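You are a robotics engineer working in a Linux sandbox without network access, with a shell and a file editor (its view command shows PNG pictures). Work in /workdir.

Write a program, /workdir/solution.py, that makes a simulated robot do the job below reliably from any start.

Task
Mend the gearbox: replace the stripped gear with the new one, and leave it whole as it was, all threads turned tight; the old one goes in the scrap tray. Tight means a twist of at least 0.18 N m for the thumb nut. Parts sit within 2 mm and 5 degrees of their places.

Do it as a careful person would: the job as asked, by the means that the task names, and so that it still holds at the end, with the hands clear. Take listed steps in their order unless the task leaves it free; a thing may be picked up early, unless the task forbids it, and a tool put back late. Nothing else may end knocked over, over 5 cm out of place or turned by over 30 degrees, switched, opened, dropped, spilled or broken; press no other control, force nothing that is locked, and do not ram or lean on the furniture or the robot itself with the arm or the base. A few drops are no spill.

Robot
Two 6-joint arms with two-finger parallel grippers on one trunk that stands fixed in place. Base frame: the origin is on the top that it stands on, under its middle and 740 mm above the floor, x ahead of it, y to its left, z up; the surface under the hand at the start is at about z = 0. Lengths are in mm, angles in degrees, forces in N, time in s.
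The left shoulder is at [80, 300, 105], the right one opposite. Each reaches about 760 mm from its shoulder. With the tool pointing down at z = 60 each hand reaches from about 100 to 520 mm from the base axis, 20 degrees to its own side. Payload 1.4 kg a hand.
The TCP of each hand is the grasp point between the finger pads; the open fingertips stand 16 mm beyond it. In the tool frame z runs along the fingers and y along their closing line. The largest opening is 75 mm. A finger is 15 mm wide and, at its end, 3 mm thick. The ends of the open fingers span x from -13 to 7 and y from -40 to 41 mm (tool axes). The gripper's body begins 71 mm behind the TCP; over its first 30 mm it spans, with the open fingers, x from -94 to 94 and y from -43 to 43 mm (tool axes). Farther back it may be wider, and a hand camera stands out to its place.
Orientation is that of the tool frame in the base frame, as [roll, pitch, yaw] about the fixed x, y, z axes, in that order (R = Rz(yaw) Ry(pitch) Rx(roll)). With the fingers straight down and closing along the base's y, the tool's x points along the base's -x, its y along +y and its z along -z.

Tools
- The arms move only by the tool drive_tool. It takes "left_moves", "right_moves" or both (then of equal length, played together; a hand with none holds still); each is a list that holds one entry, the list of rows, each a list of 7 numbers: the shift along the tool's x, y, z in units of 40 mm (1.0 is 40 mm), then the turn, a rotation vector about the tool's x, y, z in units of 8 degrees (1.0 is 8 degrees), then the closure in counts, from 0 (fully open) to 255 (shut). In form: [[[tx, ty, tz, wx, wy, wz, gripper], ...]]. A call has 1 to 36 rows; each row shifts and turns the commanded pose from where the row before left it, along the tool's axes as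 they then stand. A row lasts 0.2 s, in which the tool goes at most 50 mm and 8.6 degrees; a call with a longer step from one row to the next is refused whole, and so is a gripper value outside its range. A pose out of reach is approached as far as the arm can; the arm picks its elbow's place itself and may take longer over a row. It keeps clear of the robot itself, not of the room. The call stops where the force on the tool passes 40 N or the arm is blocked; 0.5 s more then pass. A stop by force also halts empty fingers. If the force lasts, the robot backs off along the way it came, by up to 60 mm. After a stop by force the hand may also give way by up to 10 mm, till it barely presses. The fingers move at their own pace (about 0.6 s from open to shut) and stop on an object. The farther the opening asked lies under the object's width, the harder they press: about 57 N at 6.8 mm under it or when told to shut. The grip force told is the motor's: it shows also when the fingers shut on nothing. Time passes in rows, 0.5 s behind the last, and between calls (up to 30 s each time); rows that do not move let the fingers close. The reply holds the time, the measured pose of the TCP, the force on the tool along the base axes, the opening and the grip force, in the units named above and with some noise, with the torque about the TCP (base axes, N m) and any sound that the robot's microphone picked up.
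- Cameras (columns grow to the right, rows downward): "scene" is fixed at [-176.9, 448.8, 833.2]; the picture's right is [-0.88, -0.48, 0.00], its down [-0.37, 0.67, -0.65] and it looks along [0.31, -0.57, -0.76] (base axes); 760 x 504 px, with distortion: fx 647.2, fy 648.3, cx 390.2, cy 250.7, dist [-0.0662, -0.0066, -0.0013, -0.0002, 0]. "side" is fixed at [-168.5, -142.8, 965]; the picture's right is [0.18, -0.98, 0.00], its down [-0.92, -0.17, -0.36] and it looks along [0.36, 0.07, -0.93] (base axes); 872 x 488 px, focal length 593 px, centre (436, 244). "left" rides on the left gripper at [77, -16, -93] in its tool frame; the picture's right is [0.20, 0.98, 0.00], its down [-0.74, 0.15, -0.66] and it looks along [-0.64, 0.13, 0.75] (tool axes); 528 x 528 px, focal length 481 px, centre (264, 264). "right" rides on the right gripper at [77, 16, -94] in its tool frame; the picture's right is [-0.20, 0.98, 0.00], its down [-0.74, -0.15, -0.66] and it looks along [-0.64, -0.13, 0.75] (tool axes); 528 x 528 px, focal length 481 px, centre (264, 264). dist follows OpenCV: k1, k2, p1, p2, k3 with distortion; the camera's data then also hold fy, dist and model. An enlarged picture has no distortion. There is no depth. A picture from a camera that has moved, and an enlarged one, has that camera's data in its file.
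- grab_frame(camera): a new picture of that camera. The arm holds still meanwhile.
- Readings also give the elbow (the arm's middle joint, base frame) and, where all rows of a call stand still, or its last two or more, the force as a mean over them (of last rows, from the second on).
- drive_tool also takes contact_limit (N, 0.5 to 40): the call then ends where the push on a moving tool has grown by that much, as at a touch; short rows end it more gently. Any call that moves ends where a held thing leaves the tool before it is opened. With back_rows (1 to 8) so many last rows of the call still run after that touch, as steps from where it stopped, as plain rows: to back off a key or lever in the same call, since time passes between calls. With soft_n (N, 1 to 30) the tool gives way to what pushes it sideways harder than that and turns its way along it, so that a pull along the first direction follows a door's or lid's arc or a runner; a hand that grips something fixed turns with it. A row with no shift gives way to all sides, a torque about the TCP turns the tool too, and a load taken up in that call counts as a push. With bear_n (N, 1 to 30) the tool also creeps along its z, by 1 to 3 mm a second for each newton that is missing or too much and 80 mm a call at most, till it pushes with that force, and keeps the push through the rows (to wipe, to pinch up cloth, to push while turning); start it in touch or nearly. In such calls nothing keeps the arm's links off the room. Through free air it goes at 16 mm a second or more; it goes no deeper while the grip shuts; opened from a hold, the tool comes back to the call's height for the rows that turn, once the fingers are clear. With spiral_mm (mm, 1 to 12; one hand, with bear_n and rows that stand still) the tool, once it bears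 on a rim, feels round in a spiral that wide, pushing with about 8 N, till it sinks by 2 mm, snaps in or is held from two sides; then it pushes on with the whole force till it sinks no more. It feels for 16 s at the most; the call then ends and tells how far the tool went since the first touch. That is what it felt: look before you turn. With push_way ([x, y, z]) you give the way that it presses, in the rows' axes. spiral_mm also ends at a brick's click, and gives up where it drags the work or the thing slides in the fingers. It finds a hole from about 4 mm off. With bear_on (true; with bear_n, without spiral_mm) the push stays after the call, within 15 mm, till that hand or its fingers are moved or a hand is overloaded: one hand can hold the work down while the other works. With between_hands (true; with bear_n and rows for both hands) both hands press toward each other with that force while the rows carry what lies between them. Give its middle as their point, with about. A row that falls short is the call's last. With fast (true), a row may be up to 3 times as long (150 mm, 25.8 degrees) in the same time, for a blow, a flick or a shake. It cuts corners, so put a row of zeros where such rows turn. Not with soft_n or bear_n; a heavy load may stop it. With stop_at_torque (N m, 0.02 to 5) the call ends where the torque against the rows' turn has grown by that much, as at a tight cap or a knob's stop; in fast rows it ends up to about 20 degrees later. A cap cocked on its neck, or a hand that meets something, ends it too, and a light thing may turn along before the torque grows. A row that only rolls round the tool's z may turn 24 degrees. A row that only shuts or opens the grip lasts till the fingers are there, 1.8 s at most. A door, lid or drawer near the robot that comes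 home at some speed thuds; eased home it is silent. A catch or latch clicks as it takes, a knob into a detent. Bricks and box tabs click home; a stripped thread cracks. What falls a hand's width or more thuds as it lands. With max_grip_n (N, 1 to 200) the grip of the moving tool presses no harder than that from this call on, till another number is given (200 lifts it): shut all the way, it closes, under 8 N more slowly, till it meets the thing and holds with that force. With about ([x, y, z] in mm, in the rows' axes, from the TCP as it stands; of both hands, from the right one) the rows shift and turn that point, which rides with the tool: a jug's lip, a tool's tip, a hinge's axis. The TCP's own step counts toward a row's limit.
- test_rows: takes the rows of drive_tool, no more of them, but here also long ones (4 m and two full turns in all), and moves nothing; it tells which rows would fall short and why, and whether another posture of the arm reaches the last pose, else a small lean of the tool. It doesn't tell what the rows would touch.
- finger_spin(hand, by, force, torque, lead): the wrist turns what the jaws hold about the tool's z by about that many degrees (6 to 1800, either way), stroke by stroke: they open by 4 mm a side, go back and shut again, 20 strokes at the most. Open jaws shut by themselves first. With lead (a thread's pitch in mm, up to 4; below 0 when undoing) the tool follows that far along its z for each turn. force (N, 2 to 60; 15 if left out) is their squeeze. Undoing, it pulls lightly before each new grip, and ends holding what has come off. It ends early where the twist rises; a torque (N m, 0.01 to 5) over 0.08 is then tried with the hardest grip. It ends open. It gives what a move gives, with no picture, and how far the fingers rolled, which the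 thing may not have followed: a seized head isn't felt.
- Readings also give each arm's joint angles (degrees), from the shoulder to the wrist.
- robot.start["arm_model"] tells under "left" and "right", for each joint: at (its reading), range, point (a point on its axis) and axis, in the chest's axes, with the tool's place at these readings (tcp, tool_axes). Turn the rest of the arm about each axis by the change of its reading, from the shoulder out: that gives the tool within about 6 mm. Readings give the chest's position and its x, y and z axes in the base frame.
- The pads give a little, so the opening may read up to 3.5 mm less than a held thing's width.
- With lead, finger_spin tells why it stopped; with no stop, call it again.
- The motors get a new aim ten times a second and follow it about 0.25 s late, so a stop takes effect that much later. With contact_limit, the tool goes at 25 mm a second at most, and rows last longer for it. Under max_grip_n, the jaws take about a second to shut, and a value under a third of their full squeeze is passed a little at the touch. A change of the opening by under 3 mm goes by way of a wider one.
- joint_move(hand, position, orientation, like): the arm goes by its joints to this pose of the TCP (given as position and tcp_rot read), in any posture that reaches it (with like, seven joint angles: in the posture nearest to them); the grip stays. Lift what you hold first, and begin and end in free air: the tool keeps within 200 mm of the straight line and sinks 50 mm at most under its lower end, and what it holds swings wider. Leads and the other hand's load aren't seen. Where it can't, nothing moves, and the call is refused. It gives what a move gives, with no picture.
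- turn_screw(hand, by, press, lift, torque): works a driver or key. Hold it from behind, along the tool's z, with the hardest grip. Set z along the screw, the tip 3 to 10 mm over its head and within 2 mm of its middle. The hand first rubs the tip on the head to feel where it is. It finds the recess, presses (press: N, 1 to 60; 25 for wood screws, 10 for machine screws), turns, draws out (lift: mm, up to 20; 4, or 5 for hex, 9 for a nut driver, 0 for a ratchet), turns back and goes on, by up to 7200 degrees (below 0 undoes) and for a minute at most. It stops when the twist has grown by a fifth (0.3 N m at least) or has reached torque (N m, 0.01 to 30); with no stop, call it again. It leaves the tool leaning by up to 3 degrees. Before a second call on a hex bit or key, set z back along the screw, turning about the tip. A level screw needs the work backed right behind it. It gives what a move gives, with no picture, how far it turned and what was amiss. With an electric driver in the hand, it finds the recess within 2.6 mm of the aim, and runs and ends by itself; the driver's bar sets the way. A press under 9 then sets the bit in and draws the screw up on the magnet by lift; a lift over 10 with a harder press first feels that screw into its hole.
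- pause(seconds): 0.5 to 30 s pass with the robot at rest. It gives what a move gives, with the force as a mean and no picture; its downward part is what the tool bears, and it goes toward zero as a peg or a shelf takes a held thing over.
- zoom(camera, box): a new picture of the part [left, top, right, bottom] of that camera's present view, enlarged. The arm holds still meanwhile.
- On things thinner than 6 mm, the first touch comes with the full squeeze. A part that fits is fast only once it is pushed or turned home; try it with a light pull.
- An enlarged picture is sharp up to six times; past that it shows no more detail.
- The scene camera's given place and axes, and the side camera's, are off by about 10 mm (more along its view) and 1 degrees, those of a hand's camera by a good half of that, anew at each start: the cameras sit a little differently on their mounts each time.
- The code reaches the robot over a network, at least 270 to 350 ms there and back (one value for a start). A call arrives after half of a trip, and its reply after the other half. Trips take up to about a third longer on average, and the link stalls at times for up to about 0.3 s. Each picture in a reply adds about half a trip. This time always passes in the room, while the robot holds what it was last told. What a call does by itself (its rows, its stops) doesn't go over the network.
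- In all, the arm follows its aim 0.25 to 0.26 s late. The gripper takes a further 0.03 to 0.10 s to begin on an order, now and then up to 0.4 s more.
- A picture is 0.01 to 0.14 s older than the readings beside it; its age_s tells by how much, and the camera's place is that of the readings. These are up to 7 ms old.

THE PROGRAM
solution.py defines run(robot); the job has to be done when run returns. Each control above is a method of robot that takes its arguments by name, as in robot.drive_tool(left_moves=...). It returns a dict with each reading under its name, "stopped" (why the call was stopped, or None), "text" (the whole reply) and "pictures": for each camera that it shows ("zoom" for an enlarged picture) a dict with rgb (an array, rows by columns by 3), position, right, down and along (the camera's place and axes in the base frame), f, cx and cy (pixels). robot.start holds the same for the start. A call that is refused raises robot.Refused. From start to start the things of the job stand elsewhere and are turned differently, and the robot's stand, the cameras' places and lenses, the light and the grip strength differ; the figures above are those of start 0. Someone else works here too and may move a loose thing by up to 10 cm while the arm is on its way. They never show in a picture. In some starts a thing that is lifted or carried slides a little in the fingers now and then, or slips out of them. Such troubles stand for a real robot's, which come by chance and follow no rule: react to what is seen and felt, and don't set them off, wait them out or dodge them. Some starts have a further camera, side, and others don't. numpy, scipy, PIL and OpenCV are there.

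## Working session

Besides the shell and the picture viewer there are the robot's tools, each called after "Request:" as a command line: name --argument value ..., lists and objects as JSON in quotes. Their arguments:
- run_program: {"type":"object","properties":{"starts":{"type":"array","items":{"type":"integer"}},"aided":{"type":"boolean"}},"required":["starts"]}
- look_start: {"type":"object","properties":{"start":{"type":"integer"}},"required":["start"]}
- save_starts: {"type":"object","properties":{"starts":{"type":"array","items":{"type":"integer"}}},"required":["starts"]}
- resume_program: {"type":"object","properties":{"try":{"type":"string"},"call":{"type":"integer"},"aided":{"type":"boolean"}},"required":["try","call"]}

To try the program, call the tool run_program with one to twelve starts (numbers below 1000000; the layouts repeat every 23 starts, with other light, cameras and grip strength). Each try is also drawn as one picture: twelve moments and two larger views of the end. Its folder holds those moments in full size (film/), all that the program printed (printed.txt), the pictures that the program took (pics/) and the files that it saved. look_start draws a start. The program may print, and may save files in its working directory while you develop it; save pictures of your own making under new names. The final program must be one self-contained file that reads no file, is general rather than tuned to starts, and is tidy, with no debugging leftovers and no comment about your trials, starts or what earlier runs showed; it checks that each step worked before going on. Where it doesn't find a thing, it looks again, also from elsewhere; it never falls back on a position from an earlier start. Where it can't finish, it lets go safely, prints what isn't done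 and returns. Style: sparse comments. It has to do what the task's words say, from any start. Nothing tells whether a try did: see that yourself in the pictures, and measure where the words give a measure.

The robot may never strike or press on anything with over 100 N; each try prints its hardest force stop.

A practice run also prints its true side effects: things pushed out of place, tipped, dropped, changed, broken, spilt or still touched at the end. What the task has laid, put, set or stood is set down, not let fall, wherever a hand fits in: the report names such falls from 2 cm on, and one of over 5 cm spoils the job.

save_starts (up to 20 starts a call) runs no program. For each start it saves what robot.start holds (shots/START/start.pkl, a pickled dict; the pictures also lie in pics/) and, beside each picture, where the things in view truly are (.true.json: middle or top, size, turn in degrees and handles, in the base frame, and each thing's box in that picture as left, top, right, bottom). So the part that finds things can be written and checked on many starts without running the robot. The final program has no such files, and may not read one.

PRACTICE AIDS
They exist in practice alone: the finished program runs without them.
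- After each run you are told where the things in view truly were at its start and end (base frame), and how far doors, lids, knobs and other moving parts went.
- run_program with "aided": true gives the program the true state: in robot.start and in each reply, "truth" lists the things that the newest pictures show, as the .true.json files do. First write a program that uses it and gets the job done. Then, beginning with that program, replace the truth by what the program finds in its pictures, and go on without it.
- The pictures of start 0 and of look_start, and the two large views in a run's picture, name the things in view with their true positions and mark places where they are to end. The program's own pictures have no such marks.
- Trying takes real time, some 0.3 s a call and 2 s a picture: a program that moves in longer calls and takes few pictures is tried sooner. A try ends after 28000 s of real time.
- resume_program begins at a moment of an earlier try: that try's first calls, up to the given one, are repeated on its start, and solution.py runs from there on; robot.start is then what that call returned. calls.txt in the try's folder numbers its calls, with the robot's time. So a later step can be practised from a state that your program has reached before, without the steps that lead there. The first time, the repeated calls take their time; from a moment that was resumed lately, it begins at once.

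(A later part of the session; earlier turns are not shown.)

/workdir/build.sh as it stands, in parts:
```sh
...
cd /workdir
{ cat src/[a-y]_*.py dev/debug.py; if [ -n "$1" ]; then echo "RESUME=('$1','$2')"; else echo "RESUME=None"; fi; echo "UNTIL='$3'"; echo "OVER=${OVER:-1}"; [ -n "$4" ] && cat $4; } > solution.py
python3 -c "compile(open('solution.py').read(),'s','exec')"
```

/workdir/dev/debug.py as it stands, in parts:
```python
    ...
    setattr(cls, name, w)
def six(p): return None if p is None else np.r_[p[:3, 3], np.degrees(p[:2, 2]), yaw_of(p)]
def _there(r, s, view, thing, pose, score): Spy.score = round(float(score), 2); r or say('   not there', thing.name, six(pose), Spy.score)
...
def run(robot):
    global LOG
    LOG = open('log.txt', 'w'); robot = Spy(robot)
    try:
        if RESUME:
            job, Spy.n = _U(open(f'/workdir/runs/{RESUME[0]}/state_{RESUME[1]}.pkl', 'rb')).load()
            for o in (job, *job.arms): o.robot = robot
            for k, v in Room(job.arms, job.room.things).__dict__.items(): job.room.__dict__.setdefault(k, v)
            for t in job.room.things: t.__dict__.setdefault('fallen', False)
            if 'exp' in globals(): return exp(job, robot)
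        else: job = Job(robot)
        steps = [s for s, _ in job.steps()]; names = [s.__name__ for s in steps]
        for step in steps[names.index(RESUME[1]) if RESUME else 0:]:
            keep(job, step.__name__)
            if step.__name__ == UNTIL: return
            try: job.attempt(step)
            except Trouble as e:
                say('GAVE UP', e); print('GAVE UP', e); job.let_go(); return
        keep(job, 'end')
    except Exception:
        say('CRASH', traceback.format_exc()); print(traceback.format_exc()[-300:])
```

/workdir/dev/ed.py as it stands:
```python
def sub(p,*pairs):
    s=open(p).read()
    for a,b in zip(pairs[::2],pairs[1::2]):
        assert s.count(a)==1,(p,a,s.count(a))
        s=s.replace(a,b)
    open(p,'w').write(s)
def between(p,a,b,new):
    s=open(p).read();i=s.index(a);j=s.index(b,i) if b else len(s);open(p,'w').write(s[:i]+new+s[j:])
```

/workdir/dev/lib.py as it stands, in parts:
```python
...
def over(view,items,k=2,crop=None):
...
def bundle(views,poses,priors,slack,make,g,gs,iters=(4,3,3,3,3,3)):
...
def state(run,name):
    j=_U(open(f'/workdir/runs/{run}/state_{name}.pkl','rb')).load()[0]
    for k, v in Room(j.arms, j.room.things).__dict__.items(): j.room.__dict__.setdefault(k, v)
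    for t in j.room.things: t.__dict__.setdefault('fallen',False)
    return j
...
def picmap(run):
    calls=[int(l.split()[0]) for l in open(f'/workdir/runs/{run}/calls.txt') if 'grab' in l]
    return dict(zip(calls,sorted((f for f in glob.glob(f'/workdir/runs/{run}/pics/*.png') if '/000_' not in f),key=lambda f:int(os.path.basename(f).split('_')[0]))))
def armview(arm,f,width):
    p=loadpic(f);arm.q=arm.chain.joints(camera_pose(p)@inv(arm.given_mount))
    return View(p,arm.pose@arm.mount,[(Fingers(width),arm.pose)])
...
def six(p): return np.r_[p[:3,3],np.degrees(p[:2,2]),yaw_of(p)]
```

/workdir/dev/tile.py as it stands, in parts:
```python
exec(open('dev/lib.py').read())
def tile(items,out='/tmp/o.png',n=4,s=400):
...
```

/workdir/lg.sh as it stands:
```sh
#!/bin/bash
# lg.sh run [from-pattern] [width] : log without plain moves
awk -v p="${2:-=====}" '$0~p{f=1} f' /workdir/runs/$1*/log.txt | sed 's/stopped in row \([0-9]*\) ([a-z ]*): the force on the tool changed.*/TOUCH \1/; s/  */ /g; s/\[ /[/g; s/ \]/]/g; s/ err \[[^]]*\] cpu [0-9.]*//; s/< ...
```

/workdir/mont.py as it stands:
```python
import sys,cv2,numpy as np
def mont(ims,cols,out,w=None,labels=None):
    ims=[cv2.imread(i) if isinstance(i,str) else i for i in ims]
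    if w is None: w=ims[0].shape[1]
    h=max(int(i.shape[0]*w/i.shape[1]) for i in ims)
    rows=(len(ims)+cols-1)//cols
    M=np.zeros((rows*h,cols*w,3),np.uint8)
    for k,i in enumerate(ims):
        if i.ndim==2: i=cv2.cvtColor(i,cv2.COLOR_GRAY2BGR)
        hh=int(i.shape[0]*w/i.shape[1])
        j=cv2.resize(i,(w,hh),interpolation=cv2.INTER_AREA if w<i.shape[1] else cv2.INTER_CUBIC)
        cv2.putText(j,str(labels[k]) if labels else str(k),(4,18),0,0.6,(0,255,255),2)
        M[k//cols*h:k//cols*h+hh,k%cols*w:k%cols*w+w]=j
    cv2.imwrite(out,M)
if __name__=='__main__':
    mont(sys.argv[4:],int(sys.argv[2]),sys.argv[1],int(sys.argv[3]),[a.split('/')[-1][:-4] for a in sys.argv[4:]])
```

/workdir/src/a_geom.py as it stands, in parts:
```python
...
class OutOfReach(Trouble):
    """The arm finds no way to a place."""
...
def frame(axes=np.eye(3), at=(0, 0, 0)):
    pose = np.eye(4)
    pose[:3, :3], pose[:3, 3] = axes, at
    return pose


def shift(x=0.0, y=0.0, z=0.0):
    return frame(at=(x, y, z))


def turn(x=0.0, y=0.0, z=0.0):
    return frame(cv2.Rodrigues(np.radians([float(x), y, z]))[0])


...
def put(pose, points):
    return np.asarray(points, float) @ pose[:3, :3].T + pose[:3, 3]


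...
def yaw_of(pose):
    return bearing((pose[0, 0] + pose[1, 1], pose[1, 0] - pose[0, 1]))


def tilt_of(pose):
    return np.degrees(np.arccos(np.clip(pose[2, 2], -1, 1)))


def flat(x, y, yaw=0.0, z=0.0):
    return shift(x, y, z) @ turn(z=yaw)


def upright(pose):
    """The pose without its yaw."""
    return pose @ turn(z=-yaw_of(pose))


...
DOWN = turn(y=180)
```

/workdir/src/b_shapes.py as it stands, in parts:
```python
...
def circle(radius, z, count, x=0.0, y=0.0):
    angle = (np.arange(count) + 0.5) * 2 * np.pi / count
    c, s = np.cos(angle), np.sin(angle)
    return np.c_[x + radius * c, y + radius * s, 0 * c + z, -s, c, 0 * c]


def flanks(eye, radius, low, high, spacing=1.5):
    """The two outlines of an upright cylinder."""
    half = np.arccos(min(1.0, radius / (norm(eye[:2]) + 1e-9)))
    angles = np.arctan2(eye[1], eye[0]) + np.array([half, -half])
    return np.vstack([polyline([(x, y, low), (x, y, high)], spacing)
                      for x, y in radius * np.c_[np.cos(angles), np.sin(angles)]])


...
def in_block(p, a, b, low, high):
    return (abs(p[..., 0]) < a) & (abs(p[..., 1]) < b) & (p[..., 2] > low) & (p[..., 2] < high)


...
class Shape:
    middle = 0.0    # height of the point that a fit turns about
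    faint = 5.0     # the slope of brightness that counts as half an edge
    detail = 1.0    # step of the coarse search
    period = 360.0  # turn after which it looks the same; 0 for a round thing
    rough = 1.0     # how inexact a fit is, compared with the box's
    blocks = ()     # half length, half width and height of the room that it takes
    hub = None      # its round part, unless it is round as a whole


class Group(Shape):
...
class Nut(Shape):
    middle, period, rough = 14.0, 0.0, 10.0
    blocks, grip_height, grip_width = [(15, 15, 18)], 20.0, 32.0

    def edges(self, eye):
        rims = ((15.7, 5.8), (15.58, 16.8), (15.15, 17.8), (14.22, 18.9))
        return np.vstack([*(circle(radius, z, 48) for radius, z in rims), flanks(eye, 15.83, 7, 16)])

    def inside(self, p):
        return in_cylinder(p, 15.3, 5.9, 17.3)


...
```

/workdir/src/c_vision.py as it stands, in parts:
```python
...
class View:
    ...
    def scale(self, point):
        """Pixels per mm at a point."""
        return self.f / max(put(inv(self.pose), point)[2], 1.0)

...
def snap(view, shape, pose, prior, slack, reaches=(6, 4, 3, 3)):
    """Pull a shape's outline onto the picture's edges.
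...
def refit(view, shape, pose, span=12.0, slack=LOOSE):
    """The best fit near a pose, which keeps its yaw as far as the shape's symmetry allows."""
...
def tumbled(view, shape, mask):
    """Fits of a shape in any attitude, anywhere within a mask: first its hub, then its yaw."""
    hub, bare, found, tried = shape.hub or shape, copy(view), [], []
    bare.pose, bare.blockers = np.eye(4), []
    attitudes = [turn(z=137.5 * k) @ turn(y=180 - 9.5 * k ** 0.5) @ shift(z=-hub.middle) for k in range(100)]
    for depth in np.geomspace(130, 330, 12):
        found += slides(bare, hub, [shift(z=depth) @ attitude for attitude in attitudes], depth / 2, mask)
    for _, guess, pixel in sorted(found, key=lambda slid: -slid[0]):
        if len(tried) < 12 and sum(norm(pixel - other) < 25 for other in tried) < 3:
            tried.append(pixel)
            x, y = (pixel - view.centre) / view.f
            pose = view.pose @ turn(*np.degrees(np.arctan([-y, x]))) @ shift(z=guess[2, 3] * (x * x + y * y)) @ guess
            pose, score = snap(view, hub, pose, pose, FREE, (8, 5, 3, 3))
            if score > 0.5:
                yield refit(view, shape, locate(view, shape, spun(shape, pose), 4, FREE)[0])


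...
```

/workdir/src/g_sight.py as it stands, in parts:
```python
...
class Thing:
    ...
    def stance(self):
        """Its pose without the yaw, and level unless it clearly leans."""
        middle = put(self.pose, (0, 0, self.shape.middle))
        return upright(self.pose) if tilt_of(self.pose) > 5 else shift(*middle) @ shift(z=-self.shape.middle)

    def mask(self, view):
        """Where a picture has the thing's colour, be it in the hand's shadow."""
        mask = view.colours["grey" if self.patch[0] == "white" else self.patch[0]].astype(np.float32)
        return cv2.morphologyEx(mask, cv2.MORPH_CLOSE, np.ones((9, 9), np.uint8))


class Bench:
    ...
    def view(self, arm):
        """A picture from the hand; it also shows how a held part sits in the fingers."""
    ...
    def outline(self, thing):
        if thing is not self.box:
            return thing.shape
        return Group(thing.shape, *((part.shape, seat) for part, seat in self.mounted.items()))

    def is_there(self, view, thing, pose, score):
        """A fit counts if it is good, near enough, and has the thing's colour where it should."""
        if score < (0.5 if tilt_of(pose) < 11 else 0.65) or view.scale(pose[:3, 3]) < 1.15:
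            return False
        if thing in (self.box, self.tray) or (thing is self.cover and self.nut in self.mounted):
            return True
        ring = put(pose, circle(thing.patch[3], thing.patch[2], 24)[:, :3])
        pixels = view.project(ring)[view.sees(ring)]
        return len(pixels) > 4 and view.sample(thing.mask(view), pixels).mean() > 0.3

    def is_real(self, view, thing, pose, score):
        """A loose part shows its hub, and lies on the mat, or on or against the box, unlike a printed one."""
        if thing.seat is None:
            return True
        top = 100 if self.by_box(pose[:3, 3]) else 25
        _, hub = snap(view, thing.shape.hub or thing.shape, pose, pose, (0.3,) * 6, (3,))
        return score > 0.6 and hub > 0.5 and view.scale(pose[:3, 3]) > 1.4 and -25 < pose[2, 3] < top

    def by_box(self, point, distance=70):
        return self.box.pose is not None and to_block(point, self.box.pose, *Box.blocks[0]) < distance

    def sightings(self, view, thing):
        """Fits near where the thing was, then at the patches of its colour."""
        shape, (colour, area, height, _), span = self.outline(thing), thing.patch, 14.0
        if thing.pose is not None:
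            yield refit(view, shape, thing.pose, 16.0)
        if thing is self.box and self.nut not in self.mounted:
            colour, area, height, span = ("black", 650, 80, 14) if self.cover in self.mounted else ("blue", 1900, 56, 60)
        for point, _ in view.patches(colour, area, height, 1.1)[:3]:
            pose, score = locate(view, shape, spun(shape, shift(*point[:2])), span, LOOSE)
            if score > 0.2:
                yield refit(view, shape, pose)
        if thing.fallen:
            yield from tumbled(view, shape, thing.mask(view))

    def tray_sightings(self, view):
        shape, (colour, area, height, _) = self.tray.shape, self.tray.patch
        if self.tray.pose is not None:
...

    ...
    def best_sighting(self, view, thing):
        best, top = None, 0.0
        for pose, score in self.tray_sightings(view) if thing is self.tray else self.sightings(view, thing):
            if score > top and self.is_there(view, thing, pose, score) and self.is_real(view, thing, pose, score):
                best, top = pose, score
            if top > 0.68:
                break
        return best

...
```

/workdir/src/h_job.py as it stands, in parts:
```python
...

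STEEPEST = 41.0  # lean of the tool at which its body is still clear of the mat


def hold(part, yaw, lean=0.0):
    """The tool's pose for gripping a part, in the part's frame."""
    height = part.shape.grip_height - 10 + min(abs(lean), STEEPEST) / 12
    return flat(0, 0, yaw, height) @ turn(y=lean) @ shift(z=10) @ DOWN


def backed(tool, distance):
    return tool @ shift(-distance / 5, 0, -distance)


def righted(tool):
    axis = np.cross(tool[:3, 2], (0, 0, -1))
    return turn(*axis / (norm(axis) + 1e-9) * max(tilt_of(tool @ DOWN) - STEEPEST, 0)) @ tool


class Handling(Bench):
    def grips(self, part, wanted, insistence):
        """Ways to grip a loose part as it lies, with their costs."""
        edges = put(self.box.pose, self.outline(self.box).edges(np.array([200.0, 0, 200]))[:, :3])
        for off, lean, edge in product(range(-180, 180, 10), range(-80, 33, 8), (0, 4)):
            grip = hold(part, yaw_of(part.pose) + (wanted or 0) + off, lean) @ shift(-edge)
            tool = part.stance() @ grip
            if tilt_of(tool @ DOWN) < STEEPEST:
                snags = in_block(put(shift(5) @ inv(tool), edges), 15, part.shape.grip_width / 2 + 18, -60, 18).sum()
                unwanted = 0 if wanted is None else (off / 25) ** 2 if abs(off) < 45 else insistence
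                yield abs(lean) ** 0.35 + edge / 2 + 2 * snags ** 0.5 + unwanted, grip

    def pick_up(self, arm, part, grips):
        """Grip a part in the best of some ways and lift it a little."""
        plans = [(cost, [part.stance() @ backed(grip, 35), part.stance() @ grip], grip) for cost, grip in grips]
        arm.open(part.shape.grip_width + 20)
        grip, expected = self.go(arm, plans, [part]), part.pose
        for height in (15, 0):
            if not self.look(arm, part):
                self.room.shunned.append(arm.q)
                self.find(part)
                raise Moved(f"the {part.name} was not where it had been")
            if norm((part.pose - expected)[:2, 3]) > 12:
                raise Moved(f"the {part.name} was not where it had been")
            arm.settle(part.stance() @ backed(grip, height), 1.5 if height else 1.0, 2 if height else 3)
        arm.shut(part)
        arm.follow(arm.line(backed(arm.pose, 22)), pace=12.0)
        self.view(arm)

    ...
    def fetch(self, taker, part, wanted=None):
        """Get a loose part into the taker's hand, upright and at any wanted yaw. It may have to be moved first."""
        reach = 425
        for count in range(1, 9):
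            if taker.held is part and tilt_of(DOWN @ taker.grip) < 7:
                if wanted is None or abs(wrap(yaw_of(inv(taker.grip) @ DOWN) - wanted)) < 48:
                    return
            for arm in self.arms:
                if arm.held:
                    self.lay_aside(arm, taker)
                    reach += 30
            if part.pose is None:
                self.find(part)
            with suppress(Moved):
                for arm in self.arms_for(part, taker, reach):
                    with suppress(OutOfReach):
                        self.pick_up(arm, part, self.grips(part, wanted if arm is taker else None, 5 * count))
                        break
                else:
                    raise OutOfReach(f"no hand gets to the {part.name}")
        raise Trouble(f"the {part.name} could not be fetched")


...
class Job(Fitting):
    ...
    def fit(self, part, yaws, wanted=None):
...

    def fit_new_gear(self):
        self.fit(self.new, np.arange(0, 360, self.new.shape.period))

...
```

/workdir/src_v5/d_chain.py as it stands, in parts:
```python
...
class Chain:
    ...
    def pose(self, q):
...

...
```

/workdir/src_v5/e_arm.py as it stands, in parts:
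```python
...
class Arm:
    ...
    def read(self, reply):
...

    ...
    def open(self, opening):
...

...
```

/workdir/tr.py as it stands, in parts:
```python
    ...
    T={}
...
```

View /tmp/o.png

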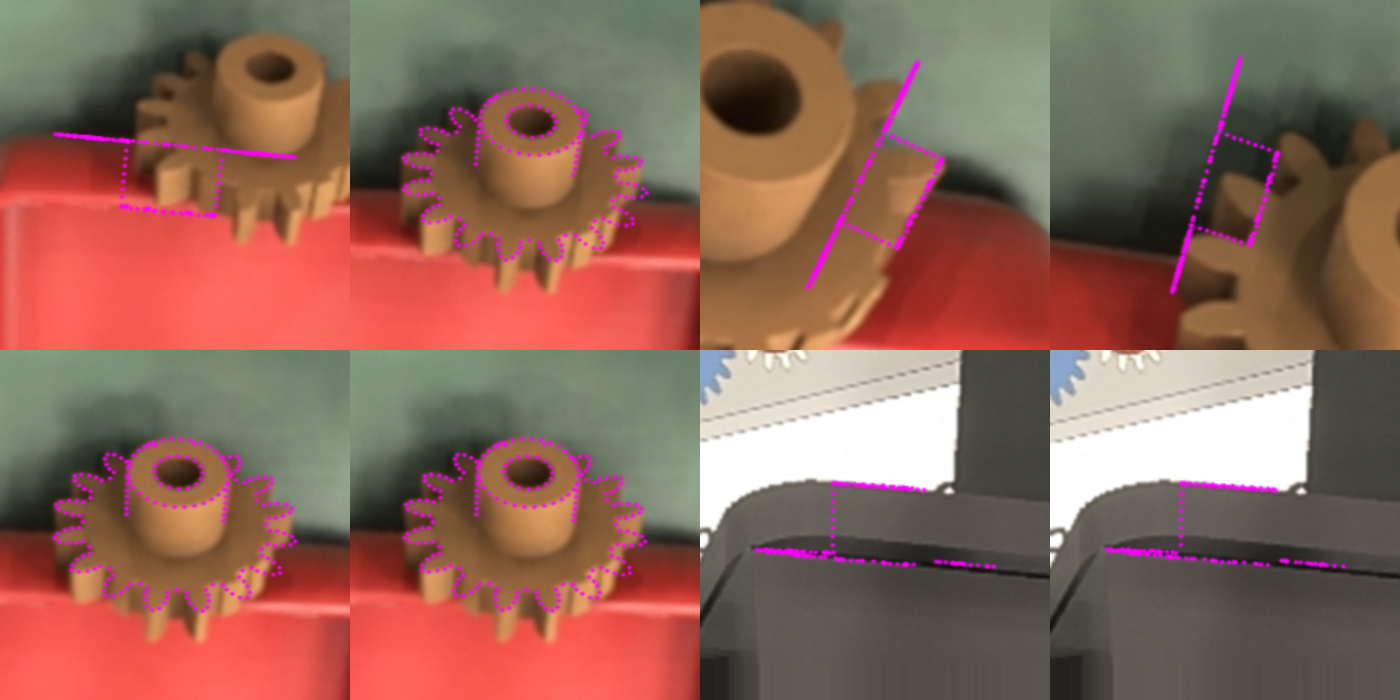

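```bash
cd /workdir && cat dev/ed.py && cat > /tmp/e.py <<'E'
exec(open('dev/ed.py').read())
sub('src/b_shapes.py',
'''    hub = None      # its round part, unless it is round as a whole
''','''    hub = None      # its round part, unless it is round as a whole
    leans = range(-40, 49, 8)  # angles to its axis at which it can be gripped
''',
'''    blocks, grip_height, grip_width = [(15, 15, 18)], 20.0, 32.0

    def edges(self, eye):
        rims = ((15.7, 5.8), (15.58, 16.8), (15.15, 17.8), (14.22, 18.9))
        return np.vstack([*(circle(radius, z, 48) for radius, z in rims), flanks(eye, 15.83, 7, 16)])
''','''    blocks, grip_height, grip_width = [(15, 15, 18)], 20.0, 32.0
    leans = (-149, *range(-40, 65, 8), 142)

    def edges(self, eye):
        rims = [circle(15.7, 5.8, 48), circle(15.58, 16.8, 48), flanks(eye, 15.83, 7, 16)]
        if eye[2] < 0:
            return np.vstack([*rims, circle(8, 0, 32), circle(2.8, 0, 12)])
        return np.vstack([*rims, circle(15.15, 17.8, 48), circle(14.22, 18.9, 48)])
''')
sub('src/c_vision.py',
'''    attitudes = [turn(z=137.5 * k) @ turn(y=180 - 9.5 * k ** 0.5) @ shift(z=-hub.middle) for k in range(100)]
''','''    tilts = np.degrees(np.arccos(np.arange(-1, -0.3 if shape.hub else 1, 0.012)))
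    attitudes = [turn(z=137.5 * k) @ turn(y=tilt) @ shift(z=-hub.middle) for k, tilt in enumerate(tilts)]
''')
E
python3 /tmp/e.py; cat > /tmp/t2.py <<'E'
exec(open('dev/lib.py').read())
ims=[];V=[];P=[]
for run,st,name,c,w in [('032_start429','fit_nut','nut',121,75),('032_start429','fit_nut','nut',290,52),('032_start429','fit_nut','nut',293,52),('032_start471','fit_new_gear','new',220,75)]:
    j=state(run,st);pm=picmap(run);t=getattr(j,name);t.fallen=True;j.mounted.pop(t,None)
    h='left' if 'left' in pm[c] else 'right'
    arm=j.arms[h=='right'];v=armview(arm,pm[c],w);t.pose=None
    v.blockers.append((j.box.shape,j.box.pose));t0=time.time()
    S=sorted(j.sightings(v,t),key=lambda f:-f[1])
    print(run,c,round(time.time()-t0))
    for p,s in S[:7]:
        eye=put(inv(p),v.pose[:3,3]);print('  ',p[:3,3].round(),round(tilt_of(p)),round(s,2),'face',round(eye[2]/norm(eye),2),'dist',round(norm(eye)))
    for p,s in (S+S)[:2]: ims.append(cv2.resize(over(v,[(t.shape,p)],crop=40),(350,350)))
    if name=='nut': V.append(v);P.append([p for p,s in S if tilt_of(p)>150][0])
class N(Nut):
    def __init__(s,g): s.g=g
    def edges(s,eye): g=s.g;return np.vstack([circle(15.7,5.8,48),circle(15.58,16.8,48),flanks(eye,15.83,7,16),circle(g[0],g[1],32),circle(g[2],g[1],12)])
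print(bundle(V,P,list(P),(9,)*6,lambda g,i:N(g),[8,0,2.8],1.0))
cv2.imwrite('/tmp/o.png',np.vstack([np.hstack(ims[:4]),np.hstack(ims[4:])]))
E
python3 /tmp/t2.py
```

```text
def sub(p,*pairs):
    s=open(p).read()
    for a,b in zip(pairs[::2],pairs[1::2]):
        assert s.count(a)==1,(p,a,s.count(a))
        s=s.replace(a,b)
    open(p,'w').write(s)
def between(p,a,b,new):
    s=open(p).read();i=s.index(a);j=s.index(b,i) if b else len(s);open(p,'w').write(s[:i]+new+s[j:])
032_start429 121 7
   [199. 548.  -4.] 3 0.7 face 0.79 dist 287Traceback (most recent call last):
  File "/tmp/t2.py", line 13, in <module>
    if name=='nut': V.append(v);P.append([p for p,s in S if tilt_of(p)>150][0])
                                         ~~~~~~~~~~~~~~~~~~~~~~~~~~~~~~~~~~^^^
IndexError: list index out of range
```

View /tmp/o.png

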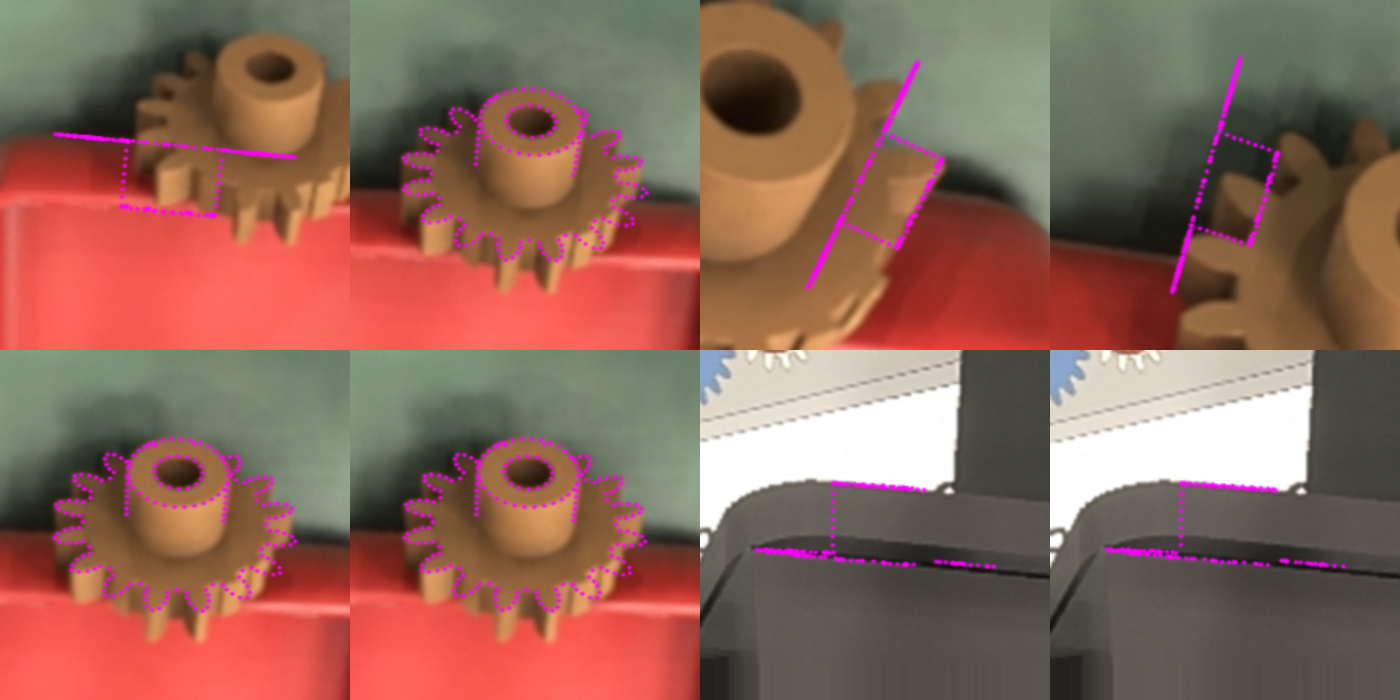

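```bash
cd /workdir && cat > /tmp/t2.py <<'E'
exec(open('dev/lib.py').read())
ims=[];V=[];P=[]
for run,st,name,c,w in [('032_start429','fit_nut','nut',121,75),('032_start429','fit_nut','nut',290,52),('032_start429','fit_nut','nut',293,52),('032_start429','fit_nut','nut',299,30)]:
    j=state(run,st);pm=picmap(run);t=getattr(j,name);t.fallen=False;j.mounted.pop(t,None)
    h='left' if 'left' in pm[c] else 'right'
    arm=j.arms[h=='right'];v=armview(arm,pm[c],w);t.pose=None
    if c==299: t.pose=arm.pose@DOWN@shift(z=-22)
    p,s=max(j.sightings(v,t),key=lambda f:f[1])
    q,s2=refit(v,t.shape,upright(p)@shift(z=24)@turn(x=180))
    print(c,six(p),s,six(q),s2)
    V.append(v);P.append(q)
class N(Nut):
    def __init__(s,g): s.g=g
    def edges(s,eye): g=s.g;return np.vstack([circle(g[3],5.8,48),circle(15.58,g[4],48),flanks(eye,15.83,7,16),circle(g[0],g[1],32),circle(g[2],g[1],12)])
r=bundle(V,P,list(P),(9,)*6,lambda g,i:N(g),[8,0,2.8,15.7,16.8],1.0);print(r,[six(p) for p in P])
for v,p in zip(V,P): ims.append(cv2.resize(over(v,[(N(r[0]),p)],k=3,crop=30),(350,350)))
cv2.imwrite('/tmp/o.png',np.hstack(ims[:4]))
E
python3 /tmp/t2.py
```

```text
121 [199.   548.09  -3.66   1.57  -2.69  -0.01] 0.7019375813216454 [200.67 548.88  16.42  -0.91   2.68  37.66] 0.8529646609555291
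290 [202.38 548.79  -4.78   4.99  -3.9    0.  ] 0.6094006708803665 [203.63 547.86  16.8   -2.97   2.19 107.12] 0.7486601472825751
293 [203.85 548.32  -4.58   1.77  -1.74  -0.02] 0.6088582258014035 [204.42 547.68  17.68  -2.45   2.37  91.88] 0.6690340222961801
299 [202.59 554.47  11.65   0.69  -3.38 127.21] 0.5772271990231914 [202.82 553.32  33.75  -1.78   3.45  54.63] 0.6883489547429178
(array([ 7.85,  1.02,  3.43, 15.74, 16.55]), array([0.05, 0.1 , 0.06, 0.07, 0.18]), array([0.84, 0.82, 0.8 , 0.78])) [array([199.8 , 547.48,  18.84,  -2.1 ,   1.26, 118.13]), array([203.64, 547.83,  17.27,  -2.05,   1.51, 107.27]), array([204.61, 547.6 ,  18.12,  -1.61,   1.39,  98.26]), array([203.45, 552.93,  35.11,  -0.69,   2.47,  31.37])]
```

View /tmp/o.png

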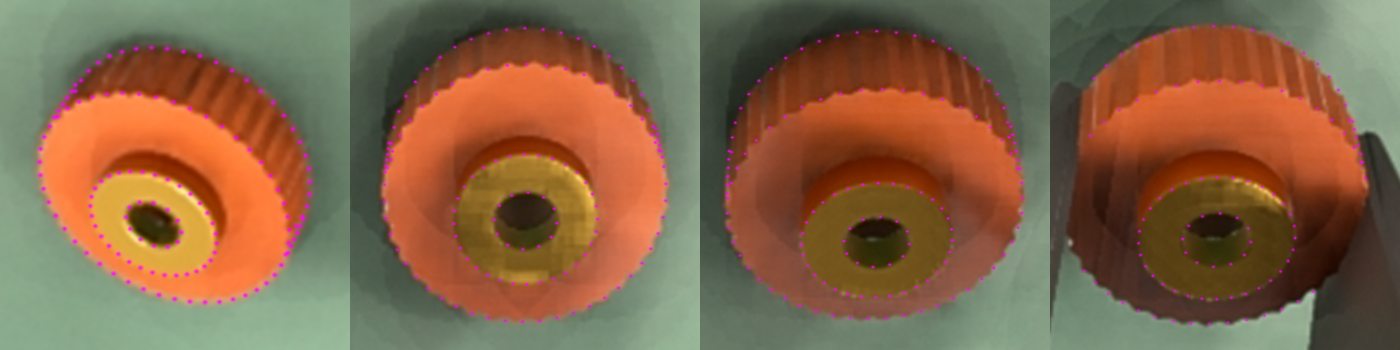

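```bash
cd /workdir && cat > /tmp/e.py <<'E'
exec(open('dev/ed.py').read())
sub('src/b_shapes.py','circle(8, 0, 32), circle(2.8, 0, 12)','circle(7.85, 0.8, 32), circle(3.4, 0.8, 16)')
sub('src/c_vision.py',
'''    tilts = np.degrees(np.arccos(np.arange(-1, -0.3 if shape.hub else 1, 0.012)))
    attitudes = [turn(z=137.5 * k) @ turn(y=tilt) @ shift(z=-hub.middle) for k, tilt in enumerate(tilts)]
''','''    attitudes = [turn(z=137.5 * k) @ turn(y=side - 9.3 * k ** 0.5) @ shift(z=-hub.middle)
                 for side in ((180,) if shape.hub else (180, 0)) for k in range(60)]
''')
sub('src/g_sight.py',
'''        """Its pose without the yaw, and level unless it clearly leans."""
        middle = put(self.pose, (0, 0, self.shape.middle))
        return upright(self.pose) if tilt_of(self.pose) > 5 else shift(*middle) @ shift(z=-self.shape.middle)
''','''        """Its pose, taken as level unless it clearly leans."""
        x, y, z = put(self.pose, (0, 0, self.shape.middle))
        return self.pose if tilt_of(self.pose) > 5 else flat(x, y, yaw_of(self.pose), z - self.shape.middle)
''',
'''        top = 100 if self.by_box(pose[:3, 3]) else 25
        _, hub = snap(view, thing.shape.hub or thing.shape, pose, pose, (0.3,) * 6, (3,))
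        return score > 0.6 and hub > 0.5 and view.scale(pose[:3, 3]) > 1.4 and -25 < pose[2, 3] < top
''','''        if thing.shape.hub:
            eye = put(inv(pose), view.pose[:3, 3])
            if eye[2] < 0.25 * norm(eye) or snap(view, thing.shape.hub, pose, pose, (0.3,) * 6, (3,))[1] < 0.5:
                return False
        middle = put(pose, (0, 0, 10))
        return score > 0.6 and view.scale(middle) > 1.4 and -15 < middle[2] < (110 if self.by_box(middle) else 45)
''',
'''        if thing.fallen:
            yield from tumbled(view, shape, thing.mask(view))
''','''        if thing.fallen:
            yield from sorted(tumbled(view, shape, thing.mask(view)), key=lambda fit: -fit[1])
''',
'''        for pose, score in self.tray_sightings(view) if thing is self.tray else self.sightings(view, thing):
''','''        for pose, score in self.tray_sightings(view) if thing is self.tray else self.sightings(view, thing):
            if thing is self.nut and thing.fallen:
                flipped = refit(view, thing.shape, pose @ shift(z=23) @ DOWN)
                pose, score = max((pose, score), flipped, key=lambda fit: fit[1])
''')
between('src/h_job.py','STEEPEST = 41.0','    def pick_up','''def hold(part, yaw, lean=0.0):
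    """The tool's pose for gripping a part, in the part's frame."""
    height = part.shape.grip_height - 10 + np.interp(abs(lean), (0, 40, 90, 140), (0, 3.4, 3.4, -1.5))
    return flat(0, 0, yaw, height) @ turn(y=lean) @ shift(z=10) @ DOWN


def backed(tool, distance):
    return tool @ shift(-distance / 5, 0, -distance)


def excess_lean(tool):
    """How much more the tool leans than its body has room for over the mat."""
    return max(tilt_of(tool @ DOWN) - (42 if tool[2, 0] < 0 else 34), 0)


def righted(tool):
    axis = np.cross(tool[:3, 2], (0, 0, -1))
    return turn(*axis / (norm(axis) + 1e-9) * excess_lean(tool)) @ tool


class Handling(Bench):
    def grips(self, part, wanted, insistence):
        """Ways to grip a loose part as it lies, with their costs."""
        edges = put(self.box.pose, self.outline(self.box).edges(np.array([200.0, 0, 200]))[:, :3])
        for off, lean, edge in product(range(-180, 180, 10), part.shape.leans, (0, 4)):
            grip = hold(part, (wanted or 0) + off, lean) @ shift(-edge)
            tool = part.stance() @ grip
            if not excess_lean(tool):
                snags = in_block(put(shift(5) @ inv(tool), edges), 15, part.shape.grip_width / 2 + 18, -60, 18).sum()
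                unwanted = 0 if wanted is None else (off / 25) ** 2 if abs(off) < 45 else insistence
                yield abs(lean) ** 0.35 + 12 * tool[2, 1] ** 2 + edge / 2 + 2 * snags ** 0.5 + unwanted, grip

''')
sub('src/h_job.py','''                else:
                    raise OutOfReach(f"no hand gets to the {part.name}")
''','''                else:
                    self.lost = part
                    raise OutOfReach(f"no hand gets to the {part.name}")
''')
E
python3 /tmp/e.py; cat > dev/lost.py <<'E'
exec(open('dev/lib.py').read())
ims=[]
for run,st,name,lo,hi in eval(sys.argv[1]):
    j=state(run,st);pm=picmap(run);t=getattr(j,name);t.fallen=True;j.mounted.pop(t,None)
    W={};w={'l':75,'r':75}
    for l in open(f'runs/{run}/log.txt'):
        m=re.match(r'\[(\d+) \d+\] +([lr]) .* w ([\d.]+) ',l)
        if m: w[m[2]]=float(m[3])
        m=re.match(r'\[(\d+) ',l)
        if m: W[int(m[1])]=dict(w)
    for c in pm:
        h='left' if 'left' in pm[c] else 'right' if 'right' in pm[c] else None
        if not h or not lo<=c<=hi: continue
        arm=j.arms[h=='right'];v=armview(arm,pm[c],W.get(c,w)[h[0]]);t.pose=None
        v.blockers.append((j.box.shape,j.box.pose));t0=time.time()
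        p=j.best_sighting(v,t)
        if p is None: print(run[-3:],c,'none',end='; ');continue
        s=snap(v,t.shape,p,p,(.3,)*6,(3,))[1]
        print('\n',run[-3:],c,h[0],put(p,(0,0,10)).round(),'tilt',round(tilt_of(p)),round(s,2),round(time.time()-t0),'s',end=' ')
        im=cv2.resize(over(v,[(t.shape,p)],crop=40),(250,250));cv2.putText(im,f'{run[-3:]} {c} {s:.2f}',(5,20),0,.6,(0,0,255),2);ims.append(im)
ims=ims[:18]
while len(ims)%6: ims.append(ims[0]*0)
cv2.imwrite('/tmp/o.png',np.vstack([np.hstack(ims[i:i+6]) for i in range(0,len(ims),6)]))
E
python3 dev/lost.py "[('032_start429','fit_nut','nut',121,121),('032_start429','fit_nut','nut',290,293),('032_start471','fit_new_gear','new',216,220),('032_start463','scrap_old_gear','old',227,242),('031_start423','scrap_old_gear','old',163,185),('032_start423','remove_cover','cover',136,200)]"
```

```text
 429 121 l [200. 548.   8.] tilt 178 0.89 0 s 
 429 290 l [203. 548.   7.] tilt 177 0.85 0 s 
 429 293 l [204. 548.   8.] tilt 177 0.82 0 s 
 471 216 l [177.  98.  79.] tilt 0 0.86 3 s 
 471 220 l [178.  99.  80.] tilt 0 0.83 4 s 
 463 227 l [200. 307.  21.] tilt 71 0.66 3 s 
 463 232 l [200. 307.  23.] tilt 71 0.72 3 s 
 463 237 l [200. 307.  21.] tilt 71 0.66 3 s 463 242 none; 423 167 none; 423 173 none; 423 180 none; 423 136 none; 423 140 none; 423 144 none; 423 148 none; 423 152 none; 423 156 none; 423 162 none; 423 166 none; 423 170 none; 423 174 none; 423 178 none; 423 184 none; 423 188 none; 423 192 none; 423 196 none; 423 200 none; 
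```

View /tmp/o.png

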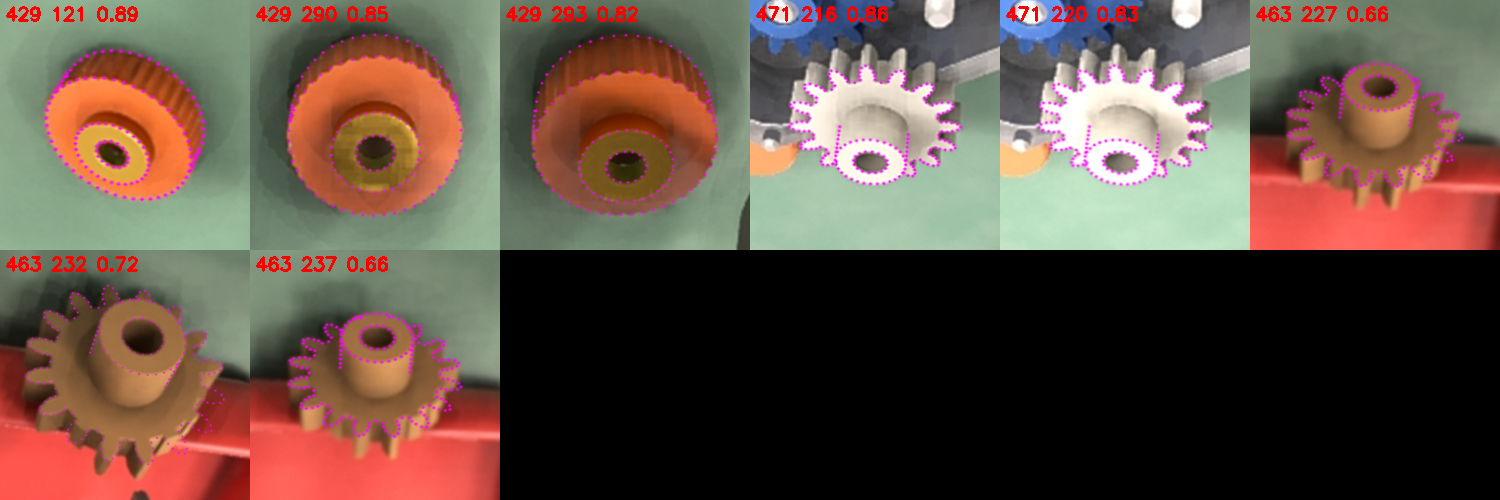

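```bash
cd /workdir && cat > /tmp/e.py <<'E'
exec(open('dev/ed.py').read())
sub('src/g_sight.py','(0.5 if tilt_of(pose) < 11 else 0.65)','(0.5 if tilt_of(pose) < 11 else 0.6)')
sub('src/h_job.py','''            if norm((part.pose - expected)[:2, 3]) > 12:
''','''            if norm((part.pose - expected)[:2, 3]) > 12 or tilt_of(inv(expected) @ part.pose) > 15:
''')
sub('dev/debug.py','''            if 'exp' in globals(): return exp(job, robot)
''','''            if 'LOST' in globals():
                r = robot.pause(seconds=0.5)
                for a in job.arms: a.read(r); a.held = None; a.opening = a.width
                t = job.lost = getattr(job, LOST[0]); t.pose = flat(*LOST[1:]); job.mounted.pop(t, None)
            if 'exp' in globals(): return exp(job, robot)
''',
"def six(p): return None if p is None else np.r_[p[:3, 3], np.degrees(p[:2, 2]), yaw_of(p)]",
"def six(p): return None if p is None else np.r_[p[:3, 3], np.degrees(p[:2, 2]), yaw_of(p), [tilt_of(p)] if tilt_of(p) > 25 else []]")
E
python3 /tmp/e.py; ./build.sh 032_start429 fit_nut
```

```text
(no output)
```

Request:
resume_program --try "032_start429" --call 285

```text
start 429: the program ran to its end; ended at 2822 s after 1043 calls; force stops 1, the hardest at 40 N; side effects: none; picture: runs/033_start429/film.png
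truly, at the start (base frame, mm): wrist gearbox middle [134.0, 120.0, 46.0], turned -9.0 degrees; steel pinion middle [99.0, 126.0, 56.0], turned 6.0 degrees; output gear middle [179.0, 113.0, 56.0], turned 0.0 degrees; new gear middle [155.0, -113.0, 10.0], turned -144.0 degrees; clear cover middle [134.0, 120.0, 76.0], turned -9.0 degrees; thumb nut middle [134.0, 120.0, 93.0], turned -9.0 degrees; stripped gear middle [134.0, 120.0, 56.0], turned -9.0 degrees; scrap tray top [210.0, 380.0, 4.0], turned -90.0 degrees; lid middle [525.0, 440.0, 153.0], turned -80.0 degrees; parts bin middle [525.0, -310.0, 63.0], turned -90.0 degrees; penetrating oil can middle [525.0, 440.0, 81.0], turned -80.0 degrees; spacer sleeve middle [260.0, 490.0, 15.0], turned -80.0 degrees; scrap tray middle [210.0, 380.0, 15.0], turned -90.0 degrees; leaflet middle [405.0, 98.0, 133.0], turned -84.0 degrees
truly, at the end (base frame, mm): wrist gearbox middle [134.0, 120.0, 46.0], turned -9.0 degrees; steel pinion middle [99.0, 126.0, 56.0], turned 6.0 degrees; output gear middle [179.0, 113.0, 56.0], turned 0.0 degrees; new gear middle [134.0, 120.0, 56.0], turned -99.0 degrees; clear cover middle [134.0, 120.0, 76.0], turned -9.0 degrees; thumb nut middle [191.0, 513.0, 16.0], turned 72.0 degrees; stripped gear middle [208.0, 385.0, 14.0], turned 131.0 degrees; scrap tray top [210.0, 380.0, 4.0], turned -90.0 degrees; scrap tray middle [210.0, 380.0, 15.0], turned -90.0 degrees; spacer sleeve middle [260.0, 490.0, 15.0], turned -80.0 degrees; lid middle [525.0, 440.0, 153.0], turned -80.0 degrees; penetrating oil can middle [525.0, 440.0, 81.0], turned -80.0 degrees; parts bin middle [525.0, -310.0, 63.0], turned -90.0 degrees; knurled nut middle [245.0, -758.0, 7.0], turned -90.0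 degrees; leaflet middle [488.0, 173.0, 133.0], turned -80.0 degrees; parts bin middle [525.0, -690.0, 63.0], turned -87.0 degrees
GAVE UP the thumb nut is nowhere to be seen
```

```bash
cd /workdir && ./lg.sh 033_start429 "=====" 170 | grep -v "settle\|route\|ranked" | head -60; grep -n "stopped\|TROUBLE" runs/033_start429/log.txt | grep -v "tool changed" | cut -c1-200 | head
```

```text
[285 0] ===== fit_nut call 285 real 371
[286 454] l open<pick_up<fetch<fit_nut 1 p [125.9 125.1 117.9] F [0.3 -0.8 -0.3] Tz 0.03 w 51.9 0.0
[289 464] l travel<approach<go 31 p [198.1 555.4 57.9] F [0.3 0.2 0.5] Tz 0.01 w 51.9 0.0
[290 464] look l thumb nut [203.5 547.9 17.2 -2.6 1.9 106.2 176.7] 0.86
[290 464] TROUBLE Moved the thumb nut was not where it had been pick_up<fetch<fit_nut<attempt
[293 471] l travel<approach<go 18 p [180.6 540. 53.] F [0. -0.1 1.2] Tz -0.01 w 51.9 0.1
[294 471] look l thumb nut [204.1 546.7 18.3 -2. 1.3 114.3 177.6] 0.8
[296 473] look l thumb nut [204.9 546.6 17.7 -2.1 1.2 120.8 177.6] 0.77
[299 478] l shut<pick_up<fetch<fit_nut 2 p [197.7 543. 21.8] F [0.4 -0.5 3.9] Tz -0.01 w 30.0 57.2
[300 479] l pick_up<fetch<fit_nut 2 p [187.5 542.4 41.] F [0.3 0.4 -0.6] Tz -0.02 w 30.0 56.8
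[301 479] grip thumb nut [4.8 -0.3 -1.5 -35.1 0. -179.9 142.3]
[301 479] spots (0.8, 160.0, -30.0) (1.0, 120.0, -50.0) (1.0, 100.0, 540.0)
[301 479] spots (0.9, 330.0, 430.0) (1.0, 110.0, 510.0) (1.0, 190.0, 520.0)
[304 486] l travel<approach<go 21 p [192.8 526. 71.6] F [-1.1 -0.2 0.] Tz -0.02 w 30.0 57.2
[305 487] l set_down<lay_aside<fetch 2 p [191.3 525.9 50.4] F [0.2 0. 0.8] Tz 0.01 w 30.0 57.1
[306 490] l feel<set_down<lay_aside 12 contact_limit=4.0 p [192.1 526.3 30.1] F [-0.1 -0.3 0.2] Tz -0.04 w 30.0 56.8 TOUCH 9
[307 491] l feel<set_down<lay_aside 6 contact_limit=4.0 p [192.4 526.5 29.7] F [-0.3 -0.1 0.] Tz -0.04 w 30.0 57.5 TOUCH 2
[308 492] l open<set_down<lay_aside<fetch 1 p [191.9 526.7 29.9] F [0.1 1.5 0.] Tz -0.03 w 47.8 0.1
[309 494] l rise<set_down<lay_aside 3 p [191.5 526.2 63.9] F [-0.3 1.2 -0.7] Tz 0.0 w 47.8 0.1
[310 494] not there thumb nut [184. 522.2 19.7 52.9 -19.7 -20.6 99.6] 0.57
[310 494] not there thumb nut [183.5 504.5 -48.4 -2.6 -12.8 157. 166.8] 0.47
[310 494] look l thumb nut NOT SEEN 0.47
[310 494] TROUBLE Slipped the thumb nut did not stay where it was put set_down<lay_aside<fetch<fit_nut<attempt
[311 501] l open<gaze<find<trace 1 p [191.6 526.7 64.4] F [0. -0.2 0.2] Tz 0.01 w 74.8 0.1
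[314 506] l travel<approach<go 14 p [165.9 461.7 140.3] F [-0.1 0. -0.7] Tz -0.01 w 74.8 0.0
[315 506] not there thumb nut [198.6 532.7 1. 5.8 -13.2 -112.7 165.4] 0.46
[315 506] not there thumb nut [198.7 532.4 1.4 5.1 -12.9 -136.6 166.] 0.47
[315 506] look l thumb nut NOT SEEN 0.47
[317 506] hints thumb nut [194. 520.] [202. 542.] [203. 526.] [204. 539.] [212. 540.] [158. 169.]
[320 517] l travel<approach<go 1 p [181.7 491.3 140.7] F [-0.8 -0.9 -0.5] Tz -0.03 w 74.8 0.2
[321 517] not there thumb nut [199.6 537.6 -4. 7. 6.1 102. 170.7] 0.45
[321 517] not there thumb nut [198.1 534.1 2. 8.9 11.4 103.8 165.3] 0.45
[321 517] look l thumb nut NOT SEEN 0.45
[324 525] l travel<approach<go 3 p [166.4 394.7 140.7] F [0.6 0.6 0.5] Tz 0.04 w 74.8 0.1
[325 525] not there thumb nut [204.5 539.6 -0.4 10.2 0.3 23.9 169.8] 0.55
[325 525] not there thumb nut [189.4 382.2 56.3 0. -8.8 -179.7 171.2] 0.48
[325 525] not there thumb nut [205.4 540.4 -3.7 13.3 12.2 85.9 161.6] 0.53
[325 525] not real thumb nut [260.7 433.9 -88.8 -24.5 -17.5 129.1 31.7] 0.67 0.61
[325 525] not real thumb nut [260.6 433.5 -88.4 -24.9 -16.8 -178.9 31.7] 0.66 0.6
[325 525] not real thumb nut [259.7 434.7 -88.7 -22.1 -19.9 -60.2 31.2] 0.62 0.65
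[325 525] not there thumb nut [207.6 543.2 -12.6 -17.6 -42.4 85.6 53.2] 0.55
[325 525] not there thumb nut [214.4 564. -30.7 -2.9 -53.5 81.1 69.3] 0.53
[325 525] look l thumb nut NOT SEEN 0.53
[328 537] l travel<approach<go 5 p [96.2 485.6 141.1] F [-0.8 -0.3 -0.5] Tz 0.0 w 74.8 0.0
[329 537] not there thumb nut [213.4 550. -40.1 8.9 8.8 109.9 167.4] 0.45
[329 537] not there thumb nut [178.1 515.6 35.1 6.8 0.7 11.8 173.1] 0.35
[329 537] not real thumb nut [13.5 796.3 103.9 -55.1 -9.5 -63.7 77.2] 0.62 0.62
[329 537] look l thumb nut NOT SEEN 0.62
[332 547] l travel<approach<go 4 p [98.2 429.8 110.6] F [0.3 -0.1 1.] Tz 0.06 w 74.8 0.1
[333 547] not there thumb nut [190.9 507.4 17.2 5.2 -0.9 0.4 174.7] 0.45
[333 547] not there thumb nut [206.4 392.3 1.8 6. -6.8 -98. 170.9] 0.46
[333 547] not there thumb nut [188.1 503.9 24.2 8.2 4.4 56.9 170.6] 0.46
[333 547] look l thumb nut [180.5 521.9 15.6 53.6 -20.2 -19.9 92.2] 0.67
[334 555] l open<pick_up<fetch<fit_nut 1 p [98. 429.4 110.5] F [-0.2 0.1 -0.1] Tz 0.01 w 52.1 0.1
[334 555] TROUBLE OutOfReach the left hand finds no way there approach<go<pick_up<fetch<fit_nut<attempt
[334 555] TROUBLE OutOfReach no hand gets to the thumb nut fetch<fit_nut<attempt
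[335 556] l open<gaze<find<trace 1 p [98.1 429.5 110.5] F [0.5 -0.9 0.6] Tz -0.01 w 75.0 0.1
[338 559] l travel<approach<go 4 p [137.2 474.3 138.7] F [-0.1 -0.2 -1.] Tz 0.0 w 75.0 0.2
[339 559] not there thumb nut [229.6 562.2 -49.6 -14.3 -5.8 -19.9] 0.53
[339 559] not there thumb nut [189.9 528.1 18.2 20.3 3.8 21.4 158.8] 0.39
7:[290 464] TROUBLE Moved the thumb nut was not where it had been pick_up<fetch<fit_nut<attempt<run<<module>
34:[310 494] TROUBLE Slipped the thumb nut did not stay where it was put set_down<lay_aside<fetch<fit_nut<attempt
77:[334 555] TROUBLE OutOfReach the left hand finds no way there approach<go<pick_up<fetch<fit_nut<attempt
78:[334 555] TROUBLE OutOfReach no hand gets to the thumb nut fetch<fit_nut<attempt<run<<module><_run_code
102:[350 586] TROUBLE OutOfReach the left hand finds no way there approach<go<pick_up<fetch<fit_nut<attempt
103:[350 586] TROUBLE OutOfReach no hand gets to the thumb nut fetch<fit_nut<attempt<run<<module><_run_code
168:[396 692] TROUBLE Bumped the left arm met something on its way travel<approach<go<pick_up<fetch<fit_nut
470:[637 1275] TROUBLE OutOfReach the right hand finds no way there approach<go<gaze<find<pick_up<fetch
472:[637 1275] TROUBLE OutOfReach the right hand finds no way there approach<go<gaze<find<pick_up<fetch
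483:[647 1303] TROUBLE Trouble the thumb nut is nowhere to be seen find<pick_up<fetch<fit_nut<attempt<run
```

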